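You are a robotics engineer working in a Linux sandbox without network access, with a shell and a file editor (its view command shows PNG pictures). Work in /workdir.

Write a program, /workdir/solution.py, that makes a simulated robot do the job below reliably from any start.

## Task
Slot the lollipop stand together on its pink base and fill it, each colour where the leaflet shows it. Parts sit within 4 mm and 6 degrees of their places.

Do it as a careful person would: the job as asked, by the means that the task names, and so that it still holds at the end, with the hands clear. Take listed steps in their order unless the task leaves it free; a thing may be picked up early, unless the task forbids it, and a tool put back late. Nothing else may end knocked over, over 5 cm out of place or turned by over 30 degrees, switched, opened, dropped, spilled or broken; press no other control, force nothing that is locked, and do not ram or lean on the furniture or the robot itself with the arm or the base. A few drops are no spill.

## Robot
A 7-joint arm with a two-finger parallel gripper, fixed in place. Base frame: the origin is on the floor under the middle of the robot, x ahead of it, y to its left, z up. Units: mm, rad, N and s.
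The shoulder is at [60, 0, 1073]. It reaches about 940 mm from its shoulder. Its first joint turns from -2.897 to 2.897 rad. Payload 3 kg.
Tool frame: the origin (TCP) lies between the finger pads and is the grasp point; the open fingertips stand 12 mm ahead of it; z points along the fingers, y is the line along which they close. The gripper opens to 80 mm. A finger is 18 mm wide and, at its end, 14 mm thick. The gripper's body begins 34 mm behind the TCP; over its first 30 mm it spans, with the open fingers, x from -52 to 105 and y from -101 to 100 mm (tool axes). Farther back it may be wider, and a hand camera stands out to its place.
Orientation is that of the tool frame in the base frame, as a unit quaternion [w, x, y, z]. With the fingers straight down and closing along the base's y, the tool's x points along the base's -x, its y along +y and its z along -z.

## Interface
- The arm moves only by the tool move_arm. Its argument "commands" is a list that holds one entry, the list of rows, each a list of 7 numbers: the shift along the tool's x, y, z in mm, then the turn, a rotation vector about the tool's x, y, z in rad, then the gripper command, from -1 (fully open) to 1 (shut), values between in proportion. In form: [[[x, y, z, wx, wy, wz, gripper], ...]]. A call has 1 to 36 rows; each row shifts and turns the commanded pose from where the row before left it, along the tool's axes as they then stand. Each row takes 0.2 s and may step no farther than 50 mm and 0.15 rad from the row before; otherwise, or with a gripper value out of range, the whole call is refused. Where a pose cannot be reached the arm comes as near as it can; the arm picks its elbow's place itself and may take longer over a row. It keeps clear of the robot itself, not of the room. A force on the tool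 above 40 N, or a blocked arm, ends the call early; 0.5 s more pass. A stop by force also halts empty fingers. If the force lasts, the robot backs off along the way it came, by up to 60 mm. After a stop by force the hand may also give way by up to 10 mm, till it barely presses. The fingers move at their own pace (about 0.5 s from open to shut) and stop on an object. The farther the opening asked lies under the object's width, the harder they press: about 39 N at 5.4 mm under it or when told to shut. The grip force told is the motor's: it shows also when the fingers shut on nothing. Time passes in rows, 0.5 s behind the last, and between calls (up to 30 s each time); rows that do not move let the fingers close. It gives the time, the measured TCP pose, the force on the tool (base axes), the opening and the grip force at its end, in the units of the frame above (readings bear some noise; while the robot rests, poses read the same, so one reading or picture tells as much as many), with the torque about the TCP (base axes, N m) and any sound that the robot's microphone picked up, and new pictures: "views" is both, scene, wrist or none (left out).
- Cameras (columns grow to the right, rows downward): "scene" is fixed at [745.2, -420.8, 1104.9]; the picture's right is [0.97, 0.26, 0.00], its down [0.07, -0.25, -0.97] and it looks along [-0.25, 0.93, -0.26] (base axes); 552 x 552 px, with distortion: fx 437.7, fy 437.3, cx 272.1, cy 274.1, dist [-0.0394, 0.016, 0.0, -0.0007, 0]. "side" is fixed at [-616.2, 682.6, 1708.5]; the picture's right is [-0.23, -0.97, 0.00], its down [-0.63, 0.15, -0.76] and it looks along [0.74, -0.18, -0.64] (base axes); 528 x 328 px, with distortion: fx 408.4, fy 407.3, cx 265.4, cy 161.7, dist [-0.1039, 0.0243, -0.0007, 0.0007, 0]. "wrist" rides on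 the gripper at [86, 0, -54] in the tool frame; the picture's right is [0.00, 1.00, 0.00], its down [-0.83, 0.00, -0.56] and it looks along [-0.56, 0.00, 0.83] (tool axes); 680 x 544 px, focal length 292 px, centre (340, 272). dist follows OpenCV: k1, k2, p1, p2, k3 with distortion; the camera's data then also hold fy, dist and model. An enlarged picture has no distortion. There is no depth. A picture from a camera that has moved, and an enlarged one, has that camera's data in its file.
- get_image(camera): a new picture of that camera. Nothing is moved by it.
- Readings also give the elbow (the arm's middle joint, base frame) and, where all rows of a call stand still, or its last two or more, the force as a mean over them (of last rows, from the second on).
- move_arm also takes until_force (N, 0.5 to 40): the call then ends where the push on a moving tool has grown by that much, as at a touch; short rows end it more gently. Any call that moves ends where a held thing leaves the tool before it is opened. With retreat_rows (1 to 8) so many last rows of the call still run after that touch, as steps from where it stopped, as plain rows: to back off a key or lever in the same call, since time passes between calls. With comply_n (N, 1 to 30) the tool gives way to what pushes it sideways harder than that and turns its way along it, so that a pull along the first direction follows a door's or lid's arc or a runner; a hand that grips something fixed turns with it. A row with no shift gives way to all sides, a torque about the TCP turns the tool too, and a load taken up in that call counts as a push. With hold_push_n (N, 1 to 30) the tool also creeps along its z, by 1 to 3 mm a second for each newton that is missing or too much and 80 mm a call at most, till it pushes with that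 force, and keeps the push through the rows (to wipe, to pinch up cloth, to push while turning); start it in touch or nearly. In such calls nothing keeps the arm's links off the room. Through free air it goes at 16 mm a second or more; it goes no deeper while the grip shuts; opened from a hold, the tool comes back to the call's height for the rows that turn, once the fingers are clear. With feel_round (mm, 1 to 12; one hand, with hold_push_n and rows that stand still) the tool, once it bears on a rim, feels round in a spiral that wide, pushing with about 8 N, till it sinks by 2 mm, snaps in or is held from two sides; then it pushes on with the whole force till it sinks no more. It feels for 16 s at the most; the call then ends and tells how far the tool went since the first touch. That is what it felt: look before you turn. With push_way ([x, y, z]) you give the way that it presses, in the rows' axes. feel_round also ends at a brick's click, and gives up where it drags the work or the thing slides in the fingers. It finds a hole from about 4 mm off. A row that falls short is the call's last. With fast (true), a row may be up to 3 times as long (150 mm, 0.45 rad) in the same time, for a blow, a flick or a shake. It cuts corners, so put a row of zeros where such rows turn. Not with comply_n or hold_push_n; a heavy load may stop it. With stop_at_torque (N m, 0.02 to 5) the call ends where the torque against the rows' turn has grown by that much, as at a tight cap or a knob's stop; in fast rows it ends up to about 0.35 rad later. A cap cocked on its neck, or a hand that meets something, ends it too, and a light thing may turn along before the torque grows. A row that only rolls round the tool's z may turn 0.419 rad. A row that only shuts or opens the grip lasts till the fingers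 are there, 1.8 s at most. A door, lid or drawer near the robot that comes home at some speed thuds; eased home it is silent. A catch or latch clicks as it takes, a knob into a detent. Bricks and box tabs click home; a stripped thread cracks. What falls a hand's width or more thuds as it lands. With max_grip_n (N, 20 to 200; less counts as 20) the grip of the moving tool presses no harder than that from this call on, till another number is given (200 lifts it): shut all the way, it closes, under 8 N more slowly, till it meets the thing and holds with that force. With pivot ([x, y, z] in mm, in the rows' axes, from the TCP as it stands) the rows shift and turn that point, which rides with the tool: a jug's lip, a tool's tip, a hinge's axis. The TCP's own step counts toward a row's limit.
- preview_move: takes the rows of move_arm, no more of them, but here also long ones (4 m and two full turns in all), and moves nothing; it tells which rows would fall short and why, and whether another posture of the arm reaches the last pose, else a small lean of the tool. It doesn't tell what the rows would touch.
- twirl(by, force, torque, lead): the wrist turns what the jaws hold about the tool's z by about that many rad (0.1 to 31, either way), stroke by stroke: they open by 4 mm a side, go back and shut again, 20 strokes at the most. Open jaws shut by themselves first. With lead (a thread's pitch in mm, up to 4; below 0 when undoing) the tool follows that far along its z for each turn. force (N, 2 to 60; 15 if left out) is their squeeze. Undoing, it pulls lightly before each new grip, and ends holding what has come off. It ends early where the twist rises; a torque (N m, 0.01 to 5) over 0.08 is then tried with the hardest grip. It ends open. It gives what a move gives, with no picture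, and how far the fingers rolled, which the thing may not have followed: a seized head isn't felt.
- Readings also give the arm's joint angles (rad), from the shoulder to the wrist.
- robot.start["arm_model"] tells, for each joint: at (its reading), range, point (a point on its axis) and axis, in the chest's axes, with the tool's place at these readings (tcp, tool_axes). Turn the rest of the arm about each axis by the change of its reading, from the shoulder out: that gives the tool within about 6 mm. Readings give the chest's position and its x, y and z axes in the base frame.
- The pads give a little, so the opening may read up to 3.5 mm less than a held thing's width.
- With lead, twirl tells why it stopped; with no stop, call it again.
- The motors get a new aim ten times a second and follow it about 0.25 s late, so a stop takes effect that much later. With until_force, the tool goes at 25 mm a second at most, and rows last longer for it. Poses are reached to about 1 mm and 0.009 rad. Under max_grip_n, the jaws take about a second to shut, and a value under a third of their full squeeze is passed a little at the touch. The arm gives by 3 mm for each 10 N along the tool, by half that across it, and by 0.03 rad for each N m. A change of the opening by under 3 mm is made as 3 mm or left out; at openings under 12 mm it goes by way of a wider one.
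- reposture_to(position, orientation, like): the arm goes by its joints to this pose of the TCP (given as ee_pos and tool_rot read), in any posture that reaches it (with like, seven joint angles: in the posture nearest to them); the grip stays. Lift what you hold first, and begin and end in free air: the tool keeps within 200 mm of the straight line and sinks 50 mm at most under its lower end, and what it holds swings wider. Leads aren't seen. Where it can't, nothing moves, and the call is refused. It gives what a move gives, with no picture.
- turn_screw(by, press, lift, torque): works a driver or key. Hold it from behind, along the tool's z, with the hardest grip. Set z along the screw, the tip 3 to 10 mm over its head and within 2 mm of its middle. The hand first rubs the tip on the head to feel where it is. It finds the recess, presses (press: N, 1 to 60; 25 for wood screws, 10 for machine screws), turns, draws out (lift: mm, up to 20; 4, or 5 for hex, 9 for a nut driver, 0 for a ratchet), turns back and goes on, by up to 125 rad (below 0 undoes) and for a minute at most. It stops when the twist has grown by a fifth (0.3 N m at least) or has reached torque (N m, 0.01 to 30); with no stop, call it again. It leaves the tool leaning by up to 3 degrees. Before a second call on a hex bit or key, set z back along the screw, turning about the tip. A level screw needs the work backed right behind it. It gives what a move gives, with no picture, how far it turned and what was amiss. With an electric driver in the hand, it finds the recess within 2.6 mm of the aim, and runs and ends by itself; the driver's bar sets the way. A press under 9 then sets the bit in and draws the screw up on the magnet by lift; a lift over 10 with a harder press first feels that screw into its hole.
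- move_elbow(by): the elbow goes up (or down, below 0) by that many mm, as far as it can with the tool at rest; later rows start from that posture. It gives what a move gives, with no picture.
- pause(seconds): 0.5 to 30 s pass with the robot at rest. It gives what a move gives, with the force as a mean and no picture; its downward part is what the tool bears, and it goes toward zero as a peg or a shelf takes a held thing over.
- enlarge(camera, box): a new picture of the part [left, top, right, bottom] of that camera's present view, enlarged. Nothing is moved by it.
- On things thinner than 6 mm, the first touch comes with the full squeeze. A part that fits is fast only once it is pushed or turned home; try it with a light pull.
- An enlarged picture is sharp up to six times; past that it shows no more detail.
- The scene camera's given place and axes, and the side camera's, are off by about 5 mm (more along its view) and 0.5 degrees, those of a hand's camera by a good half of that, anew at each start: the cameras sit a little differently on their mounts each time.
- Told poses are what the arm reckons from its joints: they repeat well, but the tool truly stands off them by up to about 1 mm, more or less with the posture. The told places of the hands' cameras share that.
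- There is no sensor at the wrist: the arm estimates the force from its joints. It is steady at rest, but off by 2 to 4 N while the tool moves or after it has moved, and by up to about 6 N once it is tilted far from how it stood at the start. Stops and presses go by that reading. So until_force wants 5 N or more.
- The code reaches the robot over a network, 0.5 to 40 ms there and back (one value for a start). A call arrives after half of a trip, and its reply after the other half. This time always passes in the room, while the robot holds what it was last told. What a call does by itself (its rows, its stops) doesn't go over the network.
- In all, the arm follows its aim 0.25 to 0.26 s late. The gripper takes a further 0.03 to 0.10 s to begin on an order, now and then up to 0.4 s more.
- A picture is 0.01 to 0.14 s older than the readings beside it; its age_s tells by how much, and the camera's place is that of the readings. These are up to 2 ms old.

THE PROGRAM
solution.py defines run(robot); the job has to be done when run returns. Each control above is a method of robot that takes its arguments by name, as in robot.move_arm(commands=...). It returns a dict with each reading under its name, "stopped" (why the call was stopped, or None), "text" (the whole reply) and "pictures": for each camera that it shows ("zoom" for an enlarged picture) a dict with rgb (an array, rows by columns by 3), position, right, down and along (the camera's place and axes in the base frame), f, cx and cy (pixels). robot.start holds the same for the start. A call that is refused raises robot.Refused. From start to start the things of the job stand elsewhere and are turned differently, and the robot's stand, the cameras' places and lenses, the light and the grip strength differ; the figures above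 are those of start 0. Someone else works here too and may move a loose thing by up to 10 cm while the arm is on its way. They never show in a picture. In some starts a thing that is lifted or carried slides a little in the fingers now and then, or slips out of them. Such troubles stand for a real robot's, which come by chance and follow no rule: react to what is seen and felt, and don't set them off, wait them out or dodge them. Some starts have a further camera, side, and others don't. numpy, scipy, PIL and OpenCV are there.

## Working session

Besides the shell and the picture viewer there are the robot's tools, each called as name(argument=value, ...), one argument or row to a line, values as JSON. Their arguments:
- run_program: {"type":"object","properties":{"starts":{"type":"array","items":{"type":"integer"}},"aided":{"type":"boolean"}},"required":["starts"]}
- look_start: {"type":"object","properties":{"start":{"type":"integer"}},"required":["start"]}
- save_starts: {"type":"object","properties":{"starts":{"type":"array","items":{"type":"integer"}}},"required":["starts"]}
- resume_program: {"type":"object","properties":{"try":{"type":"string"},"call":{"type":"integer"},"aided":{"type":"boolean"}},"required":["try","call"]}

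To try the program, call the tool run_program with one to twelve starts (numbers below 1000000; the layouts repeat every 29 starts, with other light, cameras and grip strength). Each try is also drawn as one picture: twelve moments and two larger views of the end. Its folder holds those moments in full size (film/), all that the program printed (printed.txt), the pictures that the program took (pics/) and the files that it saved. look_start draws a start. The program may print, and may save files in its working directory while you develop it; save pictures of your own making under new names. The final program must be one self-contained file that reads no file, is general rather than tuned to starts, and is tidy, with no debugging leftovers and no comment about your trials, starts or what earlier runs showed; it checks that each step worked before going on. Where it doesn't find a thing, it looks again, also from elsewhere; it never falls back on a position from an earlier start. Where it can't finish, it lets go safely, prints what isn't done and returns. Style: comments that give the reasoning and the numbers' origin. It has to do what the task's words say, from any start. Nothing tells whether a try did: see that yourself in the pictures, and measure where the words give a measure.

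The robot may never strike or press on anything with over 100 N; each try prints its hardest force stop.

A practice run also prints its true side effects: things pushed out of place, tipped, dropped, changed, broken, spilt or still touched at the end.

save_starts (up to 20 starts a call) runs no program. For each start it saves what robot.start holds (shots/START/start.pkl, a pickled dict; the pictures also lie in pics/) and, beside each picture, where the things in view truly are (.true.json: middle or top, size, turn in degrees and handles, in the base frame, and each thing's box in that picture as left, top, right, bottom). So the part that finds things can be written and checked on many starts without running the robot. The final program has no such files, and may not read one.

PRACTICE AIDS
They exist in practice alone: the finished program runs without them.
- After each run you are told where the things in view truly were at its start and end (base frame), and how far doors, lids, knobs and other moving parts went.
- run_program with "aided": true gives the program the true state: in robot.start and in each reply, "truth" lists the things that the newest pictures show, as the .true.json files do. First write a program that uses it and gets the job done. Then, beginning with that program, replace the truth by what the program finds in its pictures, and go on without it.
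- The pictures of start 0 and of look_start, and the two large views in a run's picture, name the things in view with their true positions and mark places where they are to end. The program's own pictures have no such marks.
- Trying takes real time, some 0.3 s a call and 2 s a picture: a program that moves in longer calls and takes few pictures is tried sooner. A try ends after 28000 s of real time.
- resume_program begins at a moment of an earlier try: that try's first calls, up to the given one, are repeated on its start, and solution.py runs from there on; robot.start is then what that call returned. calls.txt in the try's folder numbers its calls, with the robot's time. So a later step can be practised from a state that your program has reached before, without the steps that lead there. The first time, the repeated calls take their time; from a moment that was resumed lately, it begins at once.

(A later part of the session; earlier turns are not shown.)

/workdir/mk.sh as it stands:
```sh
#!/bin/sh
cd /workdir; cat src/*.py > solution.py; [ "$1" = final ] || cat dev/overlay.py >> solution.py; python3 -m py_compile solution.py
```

```bash
cd /workdir && cat src/h_*.py; sed -n 1,270p src/i_*.py
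```

```text
# ---------------------------------------------------------------------------------------------------------------------
# The stand. Its frame is the base's: seen from the front, x runs to the right and y to the back.
# ---------------------------------------------------------------------------------------------------------------------

SLOT_FLOOR = BASE_HEIGHT - SLOT_DEPTH


class Place:
    """Where a part belongs, the places that bear it, and the thing that sits there."""

    def __init__(self, name, shape, pose, bearers):
        self.name, self.shape, self.pose, self.bearers, self.thing = name, shape, pose, bearers, None
        self.searches_left, self.nudges_left = 3, 4  # for finding its thing, and for setting it straight


class Stand:
    def __init__(self, base, rows):
        """places are in the order of the leaflet's steps."""
        self.base, self.rest = base, base.pose
        sides = [Place(name + " side", SIDE, shift(x, 0, SLOT_FLOOR) @ turn(np.pi / 2 * Z), [])
                 for name, x in (("left", -SLOT_X), ("right", SLOT_X))]
        rails = [Place(name + " rail", RAIL, shift(0, y, SLOT_FLOOR + height - RAIL_NOTCH), sides)
                 for name, (y, height) in zip(("back", "front"), SEATS)]
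        card = Place("header card", CARD, shift(0, FORK_X, SLOT_FLOOR + FORK_FLOOR - CARD_NOTCH), sides)
        holes = [Place(f"{colour} lollipop in the {rail.name}", LOLLIPOPS[colour],
                       rail.pose @ shift(x, 0, RAIL_HEIGHT - HOLE_DEPTH + STICK_END), [rail])
                 for rail, row in zip(rails, rows)  # the far end of a row first, so that the hand need not reach over
                 for x, colour in sorted(zip(HOLE_XS, row), key=lambda hole: -norm(carry(base.pose, hole[0] * X)))]
        self.places = [*sides, *rails[::-1], card, *holes]  # the low rail first: it spaces the sides for the high one

    @property
    def things(self):
        return [self.base] + [place.thing for place in self.places if place.thing]

    def due(self, place):
        """The pose that a part has in a stand without play."""
        return self.base.pose @ place.pose

    def opening(self, place):
        """The pose in which a part meets its bearers as they stand: a side can lean by 4 degrees in its slot."""
        due = self.due(place)
        foot = carry(due, place.shape.feet.mean(0) + RAIL_NOTCH * Z)
        offsets = [carry(bearer.thing.pose @ inv(self.due(bearer)), foot) - foot for bearer in place.bearers]
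        return shift(np.mean(offsets, 0) * [1, 1, 0]) @ due if offsets else due

    def empty(self):
        return [place for place in self.places if not place.thing]

    def coming(self, place):
        """Stand-ins for the parts that will have been added by the time this place is filled."""
        return [Thing(other.shape, self.due(other)) for other in self.empty()[:self.empty().index(place)]]

    def lean(self, place):
        """How far a lollipop's ball stands to the right of its hole and behind it."""
        return (place.thing.pose - self.opening(place))[:3, 3] @ self.base.pose[:3, :2]

    def leans(self, place):
        """A side no longer rights itself from 2.4 degrees on. A lollipop leans by 5 degrees against the middle of a
        wall of its hole, but can roll on into a corner, and passes 6 degrees once its ball has gone 4 mm that way."""
        if isinstance(place.shape, Lollipop):
            return np.abs(self.lean(place)).min() > 2.5
        return place.shape is SIDE and abs(place.thing.pose[:3, 2] @ self.base.pose[:3, 0]) > 1.2 * DEG

    def to_straighten(self):
        """Sides at once, but lollipops, which keep rolling, only when all else is done."""
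        return [place for place in self.places if place.thing and place.nudges_left and self.leans(place)
                and (place.shape is SIDE or not self.empty())]

    def shift_to(self, pose):
        change = pose @ inv(self.base.pose)
        for thing in self.things:
            thing.pose = change @ thing.pose

    def fit(self, views, scene):
        """Brings the poses of base, sides and rails up to date. False if the stand is not seen where it was."""
        self.shift_to(self.rest)
        places = [place for place in self.places if place.thing and place.shape in (SIDE, RAIL)]
        frame = [self.base] + [place.thing for place in places]
        whole = np.array([1.5, 1.5, 1, 0.003, 0.003, 0.008])

        def arrange(values):
            base = self.rest @ shift((values[:6] * whole)[:3]) @ turn((values[:6] * whole)[3:])
            return [base] + [base @ place.pose @ (shift(0.4 * a, 0.3 * b, 0) @ turn(0.03 * c * X) if place.shape is SIDE
                                                  else shift(1.5 * a, 0.5 * b, 0.4 * c))
                             for place, (a, b, c) in zip(places, values[6:].reshape(-1, 3))]

        fit = Fit([thing.shape for thing in frame], views, arrange, 3 + 3 * len(frame), boxes_of(scene.things, frame))
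        if fit.share > 0.5:
            self.shift_to(fit.pose)
            for thing, pose in zip(frame, fit.poses):
                thing.pose = pose
        return fit.share > 0.5

    def find(self, views, scene):
        """Looks for the stand all about the place where it stood."""
        first = self.rest
        tops = scene.plan(views, BASE_HEIGHT).matches(["pink"], rectangle(236, 156), rectangle(276, 196))
        for guess in [first] + [nearest_alike(BASE, raised(top, -BASE_HEIGHT), first) for top in tops[:1]]:
            self.shift_to(guess)
            self.rest = fit_things(self.things, views, (6, 6, 0.3), (0.001, 0.001, 0.05),
                                   boxes_of(scene.things, self.things)).pose
            if self.fit(views, scene):
                return
        self.rest = first
        self.shift_to(first)

    def sits(self, place, views, scene):
        """Whether a part that was let go has its feet home and leans only by its play. None if it is not seen well."""
        thing = place.thing
        fit = fit_things([thing], views, 2, 0.04, boxes_of(scene.things, [thing]))
        if scene.gone(thing, fit.pose, views) or (fit.samples > 60 and fit.share < 0.35):
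            return False
        if not fit.good:
            return None
        goal, thing.pose = nearest_alike(place.shape, self.opening(place), fit.pose), fit.pose
        off = np.abs(carry(fit.pose, place.shape.feet) - carry(goal, place.shape.feet))
        return bool(np.all(off < np.maximum([4, 4, 0], place.shape.home)) and apart(fit.pose, goal)[1] < 12 * DEG)


# ---------------------------------------------------------------------------------------------------------------------
# The job
# ---------------------------------------------------------------------------------------------------------------------

TOUCH = 9.0  # N; the force reading is off by up to 4 N on the move
AWKWARD = 4.5  # a dearer grip than this is so cramped that the thing is better laid elsewhere first
PATIENCE = 30  # steps without a further place being filled


class Job:
    def __init__(self, robot):
        self.arm, self.scene, self.stand = Arm(robot), Scene(), None
        self.held, self.hold = None, None  # the thing in the hand and its pose in the tool frame
        self.sag = 0  # how much lower than that it may hang
        self.pick, self.origin = None, None  # how and from what pose it was taken
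        self.to_blame = []  # the posture to blame if something now goes wrong
        self.trouble = None  # the last Retry, until things have been looked at again
        self.way_is_clear = self.approved = False

    def planner(self, but=(), also=()):
        things = [thing for thing in (*self.scene.things, *also) if thing not in (*but, self.held)]
        return Planner(self.arm.kinematics, self.scene, things)

    @property
    def base(self):
        return self.scene.all(BASE)[0]

    def loose(self, shape):
        return [thing for thing in self.scene.all(shape) if thing not in self.stand.things]

    def lost(self, thing, why):
        """Forgets a thing whose place is no longer known, and gives the Retry that has it looked for."""
        self.scene.things.remove(thing)
        return Retry(f"the {thing.shape.name} {why}")

    # Moving ----------------------------------------------------------------------------------------------------------

    def check_hold(self):
        if self.held:
            self.held.pose = self.arm.tool @ self.hold
            if self.arm.opening < 0.4 * self.pick.width:
                thing, self.held = self.held, None
                raise self.lost(thing, "has slipped out")

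    def move(self, goal, **options):
        self.arm.move(goal, **options)
        self.check_hold()

    def travel(self, posture):
        balls = hand_balls(round(self.arm.opening))
        if self.held:
            load = self.held.shape.balls
            sagging = inv(self.arm.tool) @ raised(self.held.pose, -self.sag)
            balls = np.vstack([balls, np.c_[carry(sagging, load[:, :3]), load[:, 3]]])
        self.to_blame = [posture]
        for leg in self.planner().route(self.arm.posture, posture, balls, bool(self.held)):
            self.arm.swing_through(leg)
            if not self.arm.stopped and (self.arm.short or np.abs(self.arm.posture - leg[-1]).max() > 0.35):
                self.arm.reposture(leg[-1])
            self.check_hold()
            if self.arm.short:
                raise Retry("the arm was stopped on its way")

    # Looking ---------------------------------------------------------------------------------------------------------

    def look_down(self, point, yaw=0, tilt=0.1):
        """A list of one view of a point, or of none. It is taken from over shoulder height, above all on a table."""
        shoulder, planner = self.arm.kinematics.shoulder, self.planner()
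        out = (point - shoulder) * [1, 1, 0]
        for radius in np.arange(np.clip(norm(out), 520, 850), 400, -40):
            tool = (shift(shoulder + radius * unit(out) + 30 * Z) @ turn((heading(out) + yaw * DEG) * Z)
                    @ shift((330 * tilt - 150) * X) @ turn(tilt * Y) @ DOWN)  # the point is then in mid picture
            reach = planner.for_arm(planner.for_hand(backed(tool, -STAND_OFF), 66, 0))
            if reach.cost < AWKWARD:
                with contextlib.suppress(NoWay):
                    self.travel(reach.empty)
                    self.to_blame = []
                    return [self.arm.look()]
        return []

    def look_round(self, point):
        """Views of a point from the left, from above and from the right."""
        return self.look_down(point, -80, 0.2) + self.look_down(point, 0, 0.5) + self.look_down(point, 80, 0.2)

    def beside(self, point, degrees, radius=600):
        """A point at a handy distance from the shoulder, that much further round it."""
        shoulder = self.arm.kinematics.shoulder
        return shoulder + radius * level(heading(point - shoulder) + degrees * DEG)

    def find_base(self):
        """Looks round for the base, first where the room camera sees pink. Learns the camera's place and the table."""
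        overview, first = View(self.arm.picture("scene"), Camera()), self.arm.tool[:3, 3]
        for _, middle, _ in blobs(overview, "pink", 7)[:1]:
            first = overview.at_height(middle, self.arm.kinematics.shoulder[2] - 300)  # at about a table's height
        for aside in (0, 30, -30, 60, -60, 90, -90, 120, -120):
            for eye, direction in base_rays(self.look_down(self.beside(first, aside))):
                middle = eye + 400 * direction / max(-direction[2], 0.3)
                self.arm.balance_white()  # again, since the fingers take on some of the colour of what is under them
                views = [view for aside in (-50, -25, 0, 25) for view in self.look_down(self.beside(middle, aside))]
                views += self.look_round(middle)
                rays = base_rays(views)
                middle = meeting_point(rays) if len(rays) > 1 else middle
                for top in Plan(views, middle, 200, middle[2]).matches(["pink"], rectangle(236, 156),
                                                                       rectangle(276, 196))[:1]:
                    base = Thing(BASE, raised(top, -BASE_HEIGHT))
                    for _ in range(2):
                        fit = calibrate(self.arm.camera, base, views)
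                        base.pose = fit.pose
                    if fit.good:
                        self.scene.things, self.scene.table_height = [base], base.pose[2, 3]
                        self.scene.table_outline = Plan(views, middle, 900, base.pose[2, 3]).table_outline()
                        return views
                    self.arm.camera.offset = np.eye(4)
        raise Stuck("the pink base was not found")

    def complete_scene(self, views):
        """Finds what is not known yet, looking from further places for as long as something is missing."""
        self.scene.find_missing(views)
        for aside, radius in ((-25, 700), (20, 700), (-50, 600), (0, 500), (45, 600), (0, 850)):
            if not self.scene.missing():
                break
            views = views[-3:] + self.look_round(self.beside(self.base.middle, aside, radius))
            self.scene.find_missing(views)

    def survey(self):
        self.arm.set_fingers(80)
        self.arm.balance_white()
        views = self.find_base()
        self.complete_scene(views)
        for leaflet in self.scene.all(LEAFLET):
            rows = read_leaflet(leaflet, views) or read_leaflet(leaflet, self.look_round(carry(leaflet.pose, 150 * X)))
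            if rows:
                self.choose_front(rows)
                self.stand = Stand(self.base, rows)
                return
        raise Stuck("the leaflet could not be read")

    def choose_front(self, rows):
        """The base is the same both ways round. The stand faces the arm or the lollipops, unless it is cramped so."""
        sweets = [thing.middle for thing in self.scene.things if isinstance(thing.shape, Lollipop)]
        front = unit(self.arm.kinematics.shoulder - self.base.middle)
        front += sum(0.1 * unit(sweet - self.base.middle) for sweet in sweets)
        parts = [thing for thing in self.scene.things if isinstance(thing.shape, Part)]

        def cost(pose):
            stand = Stand(Thing(BASE, pose), rows)
            return 2.5 * (pose[:3, 1] @ front > 0) + max(
                self.planner(parts, stand.coming(place)).ease_of(place.shape, stand.due(place))
                for place in stand.places if isinstance(place.shape, Lollipop))

        self.base.pose = min(alike_poses(BASE, self.base.pose), key=cost)

    def look_again(self):
        """Forgets whatever is no longer where it was, and finds it anew."""
        self.arm.set_fingers(80)
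        views = self.trouble.views + self.look_round(self.arm.tool[:3, 3])
        if not self.stand.fit(views, self.scene):
            views += self.look_round(self.base.middle)
            self.stand.find(views, self.scene)
        for thing in [thing for thing in self.scene.things if thing not in self.stand.things]:
            fit = fit_things([thing], views, 2, 0.02, boxes_of(self.scene.things, [thing]))
            if self.scene.gone(thing, thing.pose, views) or (fit.samples > 60 and not fit.good):
                self.scene.things.remove(thing)
            elif fit.support > 0.7 and apart(fit.pose, thing.pose)[0] > 5:  # more than such far views err by
                thing.pose = fit.pose
        for place in self.stand.empty()[:1]:  # a part that slipped out may have fallen into its place
            if place.shape.name in self.scene.missing():
                place.thing = Thing(place.shape, self.stand.due(place))
                if (self.stand.sits(place, views, self.scene)
                        and self.stand.sits(place, self.look_round(self.base.middle), self.scene)):
                    self.scene.things.append(place.thing)
                else:
                    place.thing = None
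        self.complete_scene(views)
        self.trouble, self.way_is_clear = None, False

    def fit_stand(self, views):
        if not self.stand.fit(views, self.scene):
            raise Retry("the stand is not where it was")

    def fit_held(self, view, just_taken=False):
        """Measures the thing's pose in the hand, if it is seen. It can slide and pivot along the pads, not across."""
        shape, tool, screens = self.held.shape, self.arm.tool, boxes_of(self.scene.things, [self.held])
        by_ball = self.pick.width == BALL_WIDTH  # a ball turns every way, but cannot go far and still be held
        turns, views = np.array([0.04] * 3 if by_ball else [0.01, 0.03, 0.01]), [view]

        def fit_from(pose, doubt):
            along = 2 * (min(doubt, 0.75) if by_ball else doubt)
            deeper = 0.1 * along if shape is CARD and view in views else along  # edge on, it shows little of its depth
            return fit_things([Thing(shape, pose)], views, (along, 1, deeper), turns * doubt, screens, tool)

        fit = fit_from(self.held.pose, 1 if just_taken else 0.15)
        if fit.support < 0.7 and shape is CARD:
            corner = min(carry(self.held.pose, shape.balls[:, :3]), key=lambda point: view.project(point)[1])
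            views = self.arm.look_closely(view, [corner, tool[:3, 3]])
            fit = fit_from(self.held.pose, 0.5)
        if fit.support < 0.7 and not (by_ball and self.hold[0, 2] > 0.3):  # a stick that points away shows too little
            down = unit(carry(turn(-turn_of(tool)), -Z) * [1, 0, 1])
            slides, pivots, twists = (((0, 5), range(-54, 55, 18), (0, -14, 14)) if by_ball
                                      else (range(0, 41, 4), range(-30, 31, 3), (0,)))
            guesses = np.array([tool @ shift(slide * down) @ turn(pivot * DEG * Y) @ turn(twist * DEG * Z) @ self.hold
                                for slide in slides for pivot in pivots for twist in twists])
            if not by_ball:
                filled = colour_share(views, carry_each(guesses, shape.inside), shape.colour, [])
                guesses = [*guesses[len(pivots) // 2::len(pivots)], *guesses[np.argsort(-filled)[:24:2]]]
            fits = [fit_from(self.held.pose, 1)] + [fit_from(fit_from(pose, 3).pose, 1) for pose in guesses]
            least = max(0.7, fit.support + 0.15) if fit.good else 0.55  # hiding edges must not pass for seeing them
            fit = max((other for other in fits if other.good and other.support > least and other.seen > fit.seen + 5),
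                      key=lambda other: other.support + other.closeness, default=fit)
        if fit.good and by_ball:  # how far off its tip is has to be told from sizes, so a pixel's error counts
            views = self.arm.look_closely(view, carry(fit.pose, [BALL_RADIUS * Z, -STICK_END * Z]))
            fit = max(fit_from(fit.pose, 0.5), fit, key=lambda other: other.good and other.support > 0.55)
        if fit.good:
            self.held.pose, self.hold = fit.pose, inv(tool) @ fit.pose
        seen = fit.good or fit.share > 0.6  # most of its edges, though not all that a measurement needs
        self.sag = shape.sag if seen else 60
        return seen

    # Taking and leaving ----------------------------------------------------------------------------------------------

    def approach(self, thing, reach):
        self.arm.set_fingers(reach.gap)
        self.travel(reach.empty)
        tool = reach.tool
        for distance in (20, 0):  # it may be moved at any time, so it is looked at before each leg
            view = self.arm.look()
            fit = self.scene.locate(thing, [view], (2.5, 2.5, 0.7), (0.015, 0.015, 0.04))
            if fit.support < 0.7:
                fit = max(fit, self.scene.locate(thing, [view], 4, 0.08), key=lambda fit: fit.closeness * fit.good)
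            change = fit.pose @ inv(thing.pose)
            seen = fit.good and (fit.support > 0.85 or not self.scene.gone(thing, fit.pose, [view]))
            thing.pose = fit.pose if seen else thing.pose
            if not seen or apart(change @ tool, tool)[0] > 7:  # farther than the room that a grip is planned with
                self.move(backed(tool))
                raise Retry(f"the {thing.shape.name} is not where it was", view)
            tool = shift(carry(change, tool[:3, 3])) @ turn(turn_of(change) * Z) @ shift(-tool[:3, 3]) @ tool
            self.move(backed(tool, distance), step=5, until_force=TOUCH)
            if apart(self.arm.tool, backed(tool, distance))[0] > 4:
                self.move(backed(tool))
                raise Retry(f"something is in the way to the {thing.shape.name}")

    def take(self, thing, pick):
        self.approach(thing, pick)
        self.arm.set_fingers(0)
        if abs(self.arm.opening - pick.width) > min(4, 0.6 * pick.width):
            self.arm.set_fingers(pick.gap)
            self.move(backed(self.arm.aim))
            raise Retry(f"the fingers missed the {thing.shape.name}")
        self.held, self.hold, self.pick, self.origin = thing, inv(self.arm.tool) @ thing.pose, pick, thing.pose
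        self.move(raised(self.arm.aim, pick.rise), step=8)
        gripped = inv(self.hold)[:3, 3]
        self.fit_held(self.arm.look(), just_taken=True)
        if norm(carry(self.hold, gripped)) > (4 if thing.shape is CARD else 9):
            self.leave_at(self.origin @ inv(self.hold), pick.gap)
            raise Retry(f"the {thing.shape.name} has slid in the fingers")

    def release(self, gap):
        self.held.pose, self.held = self.arm.tool @ self.hold, None
        self.arm.set_fingers(self.arm.opening + 0.3)  # takes the squeeze off before the pads part from it
        self.arm.set_fingers(gap)
        self.move(backed(self.arm.aim), step=8)

    def bring_over(self, pose):
        """Carries the held thing to above a pose, and sets the hand anew if it slides. Gives the reach and a view."""
        shape, goals = self.held.shape, alike_poses(self.held.shape, pose)
        for _ in range(4):
            feet = carry(self.hold, shape.feet)
            drop = self.planner().delivery(shape, self.hold, self.pick.width, goals, self.arm.posture)
            if drop.cost >= IMPOSSIBLE:
                break
```

```bash
cd /workdir && sed -n 271,530p src/i_*.py; cat src/f_*.py
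```

```text
            self.travel(drop.laden)
            view = self.arm.look()
            self.fit_held(view)
            if norm(carry(self.hold, shape.feet) - feet, axis=1).max() < 8:
                return drop, view
        return None, None

    def leave_at(self, tool, gap):
        """Goes down towards a pose of the hand until the held thing is borne, and lets go."""
        self.move(raised(tool, max(0, self.arm.tool[2, 3] - tool[2, 3])))
        self.move(raised(tool, -30), step=2.5, until_force=TOUCH)
        self.move(raised(self.arm.tool, 0.3))  # takes the strain off it
        self.release(gap)

    def put_down(self, *spots):
        """Sets the held thing down: at a given spot if that can be done, else at a free one or where it came from."""
        thing = self.held
        free = () if thing.shape in (SIDE, CARD) else itertools.islice(self.planner().free_spots(thing), 40)
        for spot in itertools.chain(spots, (spot for _, spot in free), [self.origin]):
            drop, _ = self.bring_over(spot)
            if drop:
                return self.leave_at(nearest_alike(thing.shape, spot, thing.pose) @ inv(self.hold), drop.gap)
        self.travel(self.pick.laden)
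        self.leave_at(self.pick.tool, self.pick.gap)
        raise self.lost(thing, "has turned in the fingers")

    # Slotting in -----------------------------------------------------------------------------------------------------

    def misfit(self, goal):
        """How far each foot of the held thing is from its place."""
        return carry(self.held.pose, self.held.shape.feet) - carry(goal, self.held.shape.feet)

    def goal_of(self, place):
        return nearest_alike(place.shape, self.stand.opening(place), self.held.pose)

    def sight(self):
        """Measures the held thing and the stand in one picture, so that the camera's errors cancel."""
        view = self.arm.look()
        if not self.fit_held(view):
            raise Retry(f"the {self.held.shape.name} is not seen in the hand")
        self.fit_stand([view])

    def hover(self, place, aside):
        """Brings the feet just over their place. The hand turns only in steps of half a degree, so that comes first."""
        lift = shift(aside * np.cross(Z, self.arm.tool[:3, 1]) + (place.shape.entry + 4) * Z)
        for _ in range(3):
            self.move(lift @ self.goal_of(place) @ inv(self.hold), step=8)
            self.sight()
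            above = lift @ self.goal_of(place)
            uneven = np.ptp(self.misfit(above), axis=0).max()
            if uneven < 1.5 and np.all(np.less(apart(self.held.pose, above), (5, 1.5 * DEG))):
                break
        for _ in range(3):
            off = self.misfit(above).mean(0)
            if np.all(np.abs(off) < [0.55, 0.55, 1.5]):
                break
            self.move(shift(-off) @ self.arm.aim, step=5)

    def lower(self, place):
        """Goes down until something is felt, and tells how high over its place each foot then is."""
        self.move(raised(self.arm.aim, -self.misfit(self.goal_of(place))[:, 2].mean() - 6), step=2, until_force=TOUCH)
        self.sight()
        return self.misfit(self.goal_of(place))[:, 2]

    def seat(self, place):
        drop, view = self.bring_over(self.stand.due(place))
        if not drop:
            raise Retry(f"the grip does not suit the {place.name}")
        self.fit_stand([view])
        for aside in (0, 1, -1, 2, -2):  # along the line of sight, where a picture tells least
            self.hover(place, aside * place.shape.play)
            heights = self.lower(place)
            if -4 < heights.max() < place.shape.home:
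                break
            self.move(raised(self.arm.aim, place.shape.entry + 4 - heights.min()))
        else:
            self.move(raised(self.arm.aim, drop.rise - place.shape.entry))
            raise Retry(f"the {place.name} does not go in")
        tool = raised(self.arm.tool, 0.3)
        if isinstance(place.shape, Lollipop):  # it is leant back by most of its play, so as not to topple at random
            pivot = shift(carry(self.held.pose, (HOLE_DEPTH / 2 - STICK_END) * Z))
            leaning = (self.base.pose @ turn(-3.2 * DEG * X))[:3, 2]
            tool = pivot @ swing(self.held.pose[:3, 2], leaning) @ inv(pivot) @ tool
        self.move(tool, step=2)
        place.thing = self.held
        self.release(drop.gap)
        place.thing.pose = nearest_alike(place.shape, place.thing.pose, self.stand.due(place))
        self.check_seat(place)

    def check_seat(self, place):
        views = [self.arm.look()]
        if not (self.stand.fit(views, self.scene) and self.stand.sits(place, views, self.scene)):
            self.inspect()

    def straighten_lollipop(self, place):
        """Rolls a lollipop along its row to the middle of its hole, between fingers that close to just its width."""
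        planner, along, lean = self.planner([place.thing]), self.base.pose[:3, 0], self.stand.lean(place)
        tools = tools_round(place.thing.pose[:3, 3] - lean[0] / 2 * along, heading(along), range(0, 61, 12))
        reach = cheapest(planner.for_arm(planner.for_hand(backed(tool, BALL_AHEAD), BALL_WIDTH + abs(lean[0]), 0,
                                                          10 - 10 * abs(tool[:3, 1] @ along)), self.arm.posture)
                         for tool in tools if abs(tool[:3, 1] @ along) > 0.85)[0]
        if reach.cost >= IMPOSSIBLE:
            return
        self.arm.set_fingers(reach.gap)
        self.travel(reach.empty)
        self.fit_stand([self.arm.look()])
        self.move(reach.tool, step=5, until_force=TOUCH)
        lean[0] *= -0.15  # a little past the middle, since the tip stays behind in its corner
        ball = self.stand.opening(place)[:3, 3] + self.base.pose[:3, :2] @ lean
        self.move(self.arm.aim @ shift(carry(inv(self.arm.tool), ball) * Y), step=2)
        self.arm.set_fingers(2 * BALL_RADIUS + 0.3)
        self.arm.set_fingers(reach.gap - 4)
        self.move(backed(reach.tool), step=8)
        self.check_seat(place)

    def straighten_side(self, place):
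        """Stands a side up between the fingers. They stop 2 mm short of it, since letting go of a grip can tip it."""
        due, planner, reaches = self.stand.due(place), self.planner(), []
        for angle, roll, lean in itertools.product((0, 180), range(-30, 31, 15), range(-48, 49, 16)):
            slant = np.sin(abs(roll) * DEG)  # a far side is reached only with the fingers slanting across it
            pads = (due @ shift(POST_X, 0, SIDE_HEIGHT - 11 - 12 * slant) @ turn(angle * DEG * Z) @ DOWN
                    @ turn(roll * DEG * X) @ turn(lean * DEG * Y))
            reach = planner.for_hand(backed(pads, 3), 30 + 50 * slant, 0, (lean / 30) ** 2 + 6 * slant)
            reaches.append(planner.for_arm(reach, self.arm.posture))
        reach = cheapest(reaches)[0]
        if reach.cost >= IMPOSSIBLE:
            return
        self.arm.set_fingers(reach.gap)
        self.travel(reach.empty)
        self.move(reach.tool, step=5, until_force=TOUCH)
        x, y, z = np.abs(due[:3, 1] @ reach.tool[:3, :3])
        self.arm.set_fingers((10 + 18 * (x + z)) / y)  # leaves 10 mm between the nearest corners of the 18 mm pads
        self.arm.robot.pause(seconds=1)
        self.arm.set_fingers(reach.gap)
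        self.move(backed(reach.tool))
        self.fit_stand([self.arm.look()])

    # The steps -------------------------------------------------------------------------------------------------------

    def push_out(self, thing):
        """Slides a lollipop away from what keeps the fingers off it, if that can be done."""
        reach, stroke = self.planner([thing]).pushing(thing)
        if reach.cost < IMPOSSIBLE:
            self.approach(thing, reach)
            self.move(shift(stroke) @ self.arm.aim, step=4, until_force=TOUCH)
            self.move(shift(-3 * unit(stroke)) @ self.arm.aim)
            self.move(backed(self.arm.aim))
            raise self.lost(thing, "had to be pushed into the open")

    def lay_elsewhere(self, thing, place):
        """Lays a thing where it can be taken when its place's turn has come. False if no way to do so is found."""
        planner = self.planner([thing])
        picks = cheapest(map(planner.for_arm, planner.picks(thing, grips_to_shift(thing))))[:12] or [Reach()]
        if picks[0].cost > AWKWARD + 1 and isinstance(thing.shape, Lollipop):
            self.push_out(thing)
        pick, spot = planner.shifting(thing, picks, self.stand.due(place),
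                                      self.planner([thing], self.stand.coming(place)))
        if spot is not None:
            self.take(thing, pick)
            self.put_down(spot)
        return spot is not None

    def clear_the_way(self):
        """Goes through the job in thought. What the growing stand would put out of reach is laid elsewhere now."""
        used = []
        for place in self.stand.empty():
            goal, coming = self.stand.due(place), self.stand.coming(place)
            costs = {thing: self.planner([thing, *used], coming).fitting(thing, goal).cost
                     for thing in self.loose(place.shape) if thing not in used}
            for thing in sorted(costs, key=costs.get)[:1]:
                used.append(thing)
                if costs[thing] > AWKWARD:
                    self.lay_elsewhere(thing, place)
        self.way_is_clear = True

    def fill(self, place):
        picks = {thing: self.planner([thing]).fitting(thing, self.stand.due(place))
                 for thing in self.loose(place.shape)}
        if not picks:
            place.searches_left -= 1
            raise (Retry if place.searches_left else Stuck)(f"no {place.shape.name} is to be seen")
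        thing = min(picks, key=lambda thing: picks[thing].cost)
        if picks[thing].cost < IMPOSSIBLE:
            self.take(thing, picks[thing])
            self.seat(place)
        elif not any(self.lay_elsewhere(thing, place) for thing in picks):
            raise Stuck(f"the {place.shape.name} cannot be reached")

    def inspect(self):
        """Looks at the stand from all round. A part that bears others sits right if they do."""
        self.arm.set_fingers(80)
        views = self.look_round(self.base.middle)
        self.fit_stand(views)
        filled = [place for place in self.stand.places if place.thing]
        for place in [place for place in filled if not any(place in other.bearers for other in filled)]:
            if self.stand.sits(place, views, self.scene) is False:
                place.thing = None
                raise Retry(f"the {place.name} does not sit right", *views)

    def step(self):
        if self.held:
            self.put_down()
        elif not self.stand:
            self.survey()
        elif self.trouble:
            self.look_again()
        elif self.stand.to_straighten():
            place = self.stand.to_straighten()[0]
            place.nudges_left -= 1
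            (self.straighten_side if place.shape is SIDE else self.straighten_lollipop)(place)
        elif not self.way_is_clear:
            self.clear_the_way()
        elif self.stand.empty():
            self.fill(self.stand.empty()[0])
        else:
            self.inspect()
            self.approved = not self.stand.to_straighten()

    def do(self):
        fewest, steps = np.inf, 0
        while not self.approved:
            try:
                self.step()
            except Retry as trouble:
                print("Trying again:", trouble)
                self.trouble = trouble
                self.arm.kinematics.failed += self.to_blame
            steps += 1
            if self.stand and len(self.stand.empty()) < fewest:
                fewest, steps, self.arm.kinematics.failed = len(self.stand.empty()), 0, []
            if steps > PATIENCE:
                raise Stuck("the same step keeps failing")

    def let_go(self):
        """Sets down what is held, by touch where it is if there is no better way, and takes the hand clear."""
        with contextlib.suppress(Retry, Stuck):
            if self.held:
                self.put_down()
        with contextlib.suppress(Retry):
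            if self.held:
                lowest = carry(self.held.pose, self.held.shape.balls[:, :3])[:, 2].min()
                self.move(raised(self.arm.aim, self.scene.table_height - lowest), step=5, until_force=TOUCH)
                self.release(self.pick.gap)


def run(robot):
    job = Job(robot)
    try:
        job.do()
    except (Stuck, robot.Refused) as trouble:
        job.let_go()
        print(f"Not finished: {trouble}.")
    for place in job.stand.places if job.stand else ():
        if not place.thing or job.stand.leans(place):
            print(f"The {place.name} {'may lean too far' if place.thing else 'is not in place'}.")
# ---------------------------------------------------------------------------------------------------------------------
# Driving the robot
# ---------------------------------------------------------------------------------------------------------------------

class Arm:
    """The robot's controls in terms of poses. Rows add up on the commanded pose, so that is tracked here as aim."""

    def __init__(self, robot):
        self.robot, self.kinematics, self.camera = robot, Kinematics(robot.start), Camera()
        self.aim = np.eye(4)
        self.read(robot.start)
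        self.width = self.opening

    def read(self, reading):
        w, x, y, z = reading["tool_rot"]
        self.tool = shift(reading["ee_pos"]) @ turn(Rotation.from_quat([x, y, z, w]).as_rotvec())
        self.posture, self.opening = np.array(reading["joint angles"]), reading["opening"]
        self.stopped = reading["stopped"]
        distance, angle = apart(self.aim, self.tool)
        self.short = bool(self.stopped) or distance > 4 or angle > 0.03
        if self.short:
            self.aim = self.tool

    def pass_through(self, poses, **options):
        """One row for each pose, and a last one in which the arm comes to rest."""
        grip = float(np.clip(1 - self.width / 40, -1, 1))
        for batch in np.array_split(poses, 1 + (len(poses) - 1) // 35):
            steps = [inv(a) @ b for a, b in zip([self.aim, *batch], [*batch, batch[-1]])]
            rows = [[*step[:3, 3].tolist(), *turn_of(step).tolist(), grip] for step in steps]
            reading = self.robot.move_arm(commands=[rows], **options)
            self.aim = batch[-1]
            self.read(reading)
            if self.short:
                break

    def move(self, goal, step=15, **options):
        """A straight move, in rows of step mm."""
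        distance, angle = apart(self.aim, goal)
        count = max(1, int(np.ceil(max(distance / step, angle / 0.08))))
        change = inv(self.aim) @ goal
        self.pass_through([self.aim @ shift(share * change[:3, 3]) @ turn(share * turn_of(change))
                           for share in np.linspace(0, 1, count + 1)[1:]], **options)

    def swing_through(self, postures):
        """Takes the tool along the curve that it makes when all joints turn evenly, at 3/4 of a row's limits."""
        if np.any(np.greater(apart(self.aim, self.tool), (1.5, 0.014))):  # over the arm's own error: left by a stop
            self.aim = self.tool
        rows = []
        for first, last in zip([self.posture, *postures], postures):
            rough = self.kinematics.forward(np.linspace(first, last, 11))[0]
            pace = np.max([apart(a, b) for a, b in zip(rough, rough[1:])] / np.array([37, 0.11]))
            rows.extend(np.linspace(first, last, 2 + int(10 * pace))[1:])
        self.pass_through(self.kinematics.forward(rows)[0])

    def reposture(self, posture):
        """Rows leave the elbow to the arm, so it may have to be set. Where that is refused, it stays as it is."""
        goal = self.kinematics.forward(posture)[0][0]
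        x, y, z, w = Rotation.from_matrix(goal[:3, :3]).as_quat().tolist()
        with contextlib.suppress(self.robot.Refused):
            reading = self.robot.reposture_to(position=goal[:3, 3].tolist(), orientation=[w, x, y, z],
                                              like=posture.tolist())
            self.aim = goal
            self.read(reading)

    def set_fingers(self, width):
        self.width = min(width, 80)
        self.move(self.aim)

    def picture(self, camera="wrist"):
        return self.robot.get_image(camera=camera)["pictures"][camera]

    def view_of(self, picture):
        return View(picture, self.camera, moved(self.tool, [PALM, *finger_boxes(self.opening)]))

    def look(self):
        return self.view_of(self.picture())

    def look_closely(self, view, points):
        """Views of the points from where the given view was taken, in tiles that are enlarged about threefold."""
        pixels, size = view.project(points), np.array(view.rgb.shape[1::-1])
        left, top = np.clip(pixels.min(0) - [90, 35], 0, size - 60)
        right, bottom = np.clip(pixels.max(0) + [90, 35], 60, size)
        rows = np.linspace(top, bottom, 2 + int((bottom - top) / 230))
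        replies = (self.robot.enlarge(camera="wrist", box=[int(left), int(upper), int(right), int(lower)])
                   for upper, lower in zip(rows, rows[1:]))
        return [self.view_of(reply["pictures"]["zoom"]) for reply in replies]

    def balance_white(self):
        """Sets the camera's gains so that the white shanks of the open fingers come out grey."""
        view = self.look()
        shanks = np.array([[[10, s * (self.opening / 2 + out + back / 3), -back] for back in range(16, 30, 2)]
                           for s in (1, -1) for out in (8, 10, 12)])
        white = np.median(view.sample(view.project(carry(self.tool, shanks))), (0, 1))
        gains = self.camera.gains / white
        self.camera.gains = np.float32(gains / gains.min())
```

```bash
cd /workdir && ./mk.sh final && wc -l solution.py && grep -n -i -E "truth|open\(|pickle|debug|start [0-9]|trial" solution.py
```

```text
2047 solution.py
1368:        trials = self.kinematics.bend_to(np.repeat(postures, len(levels), 0),
1370:        blocked = self.rooms_in(trials, balls).reshape(len(points), -1) < 22
```

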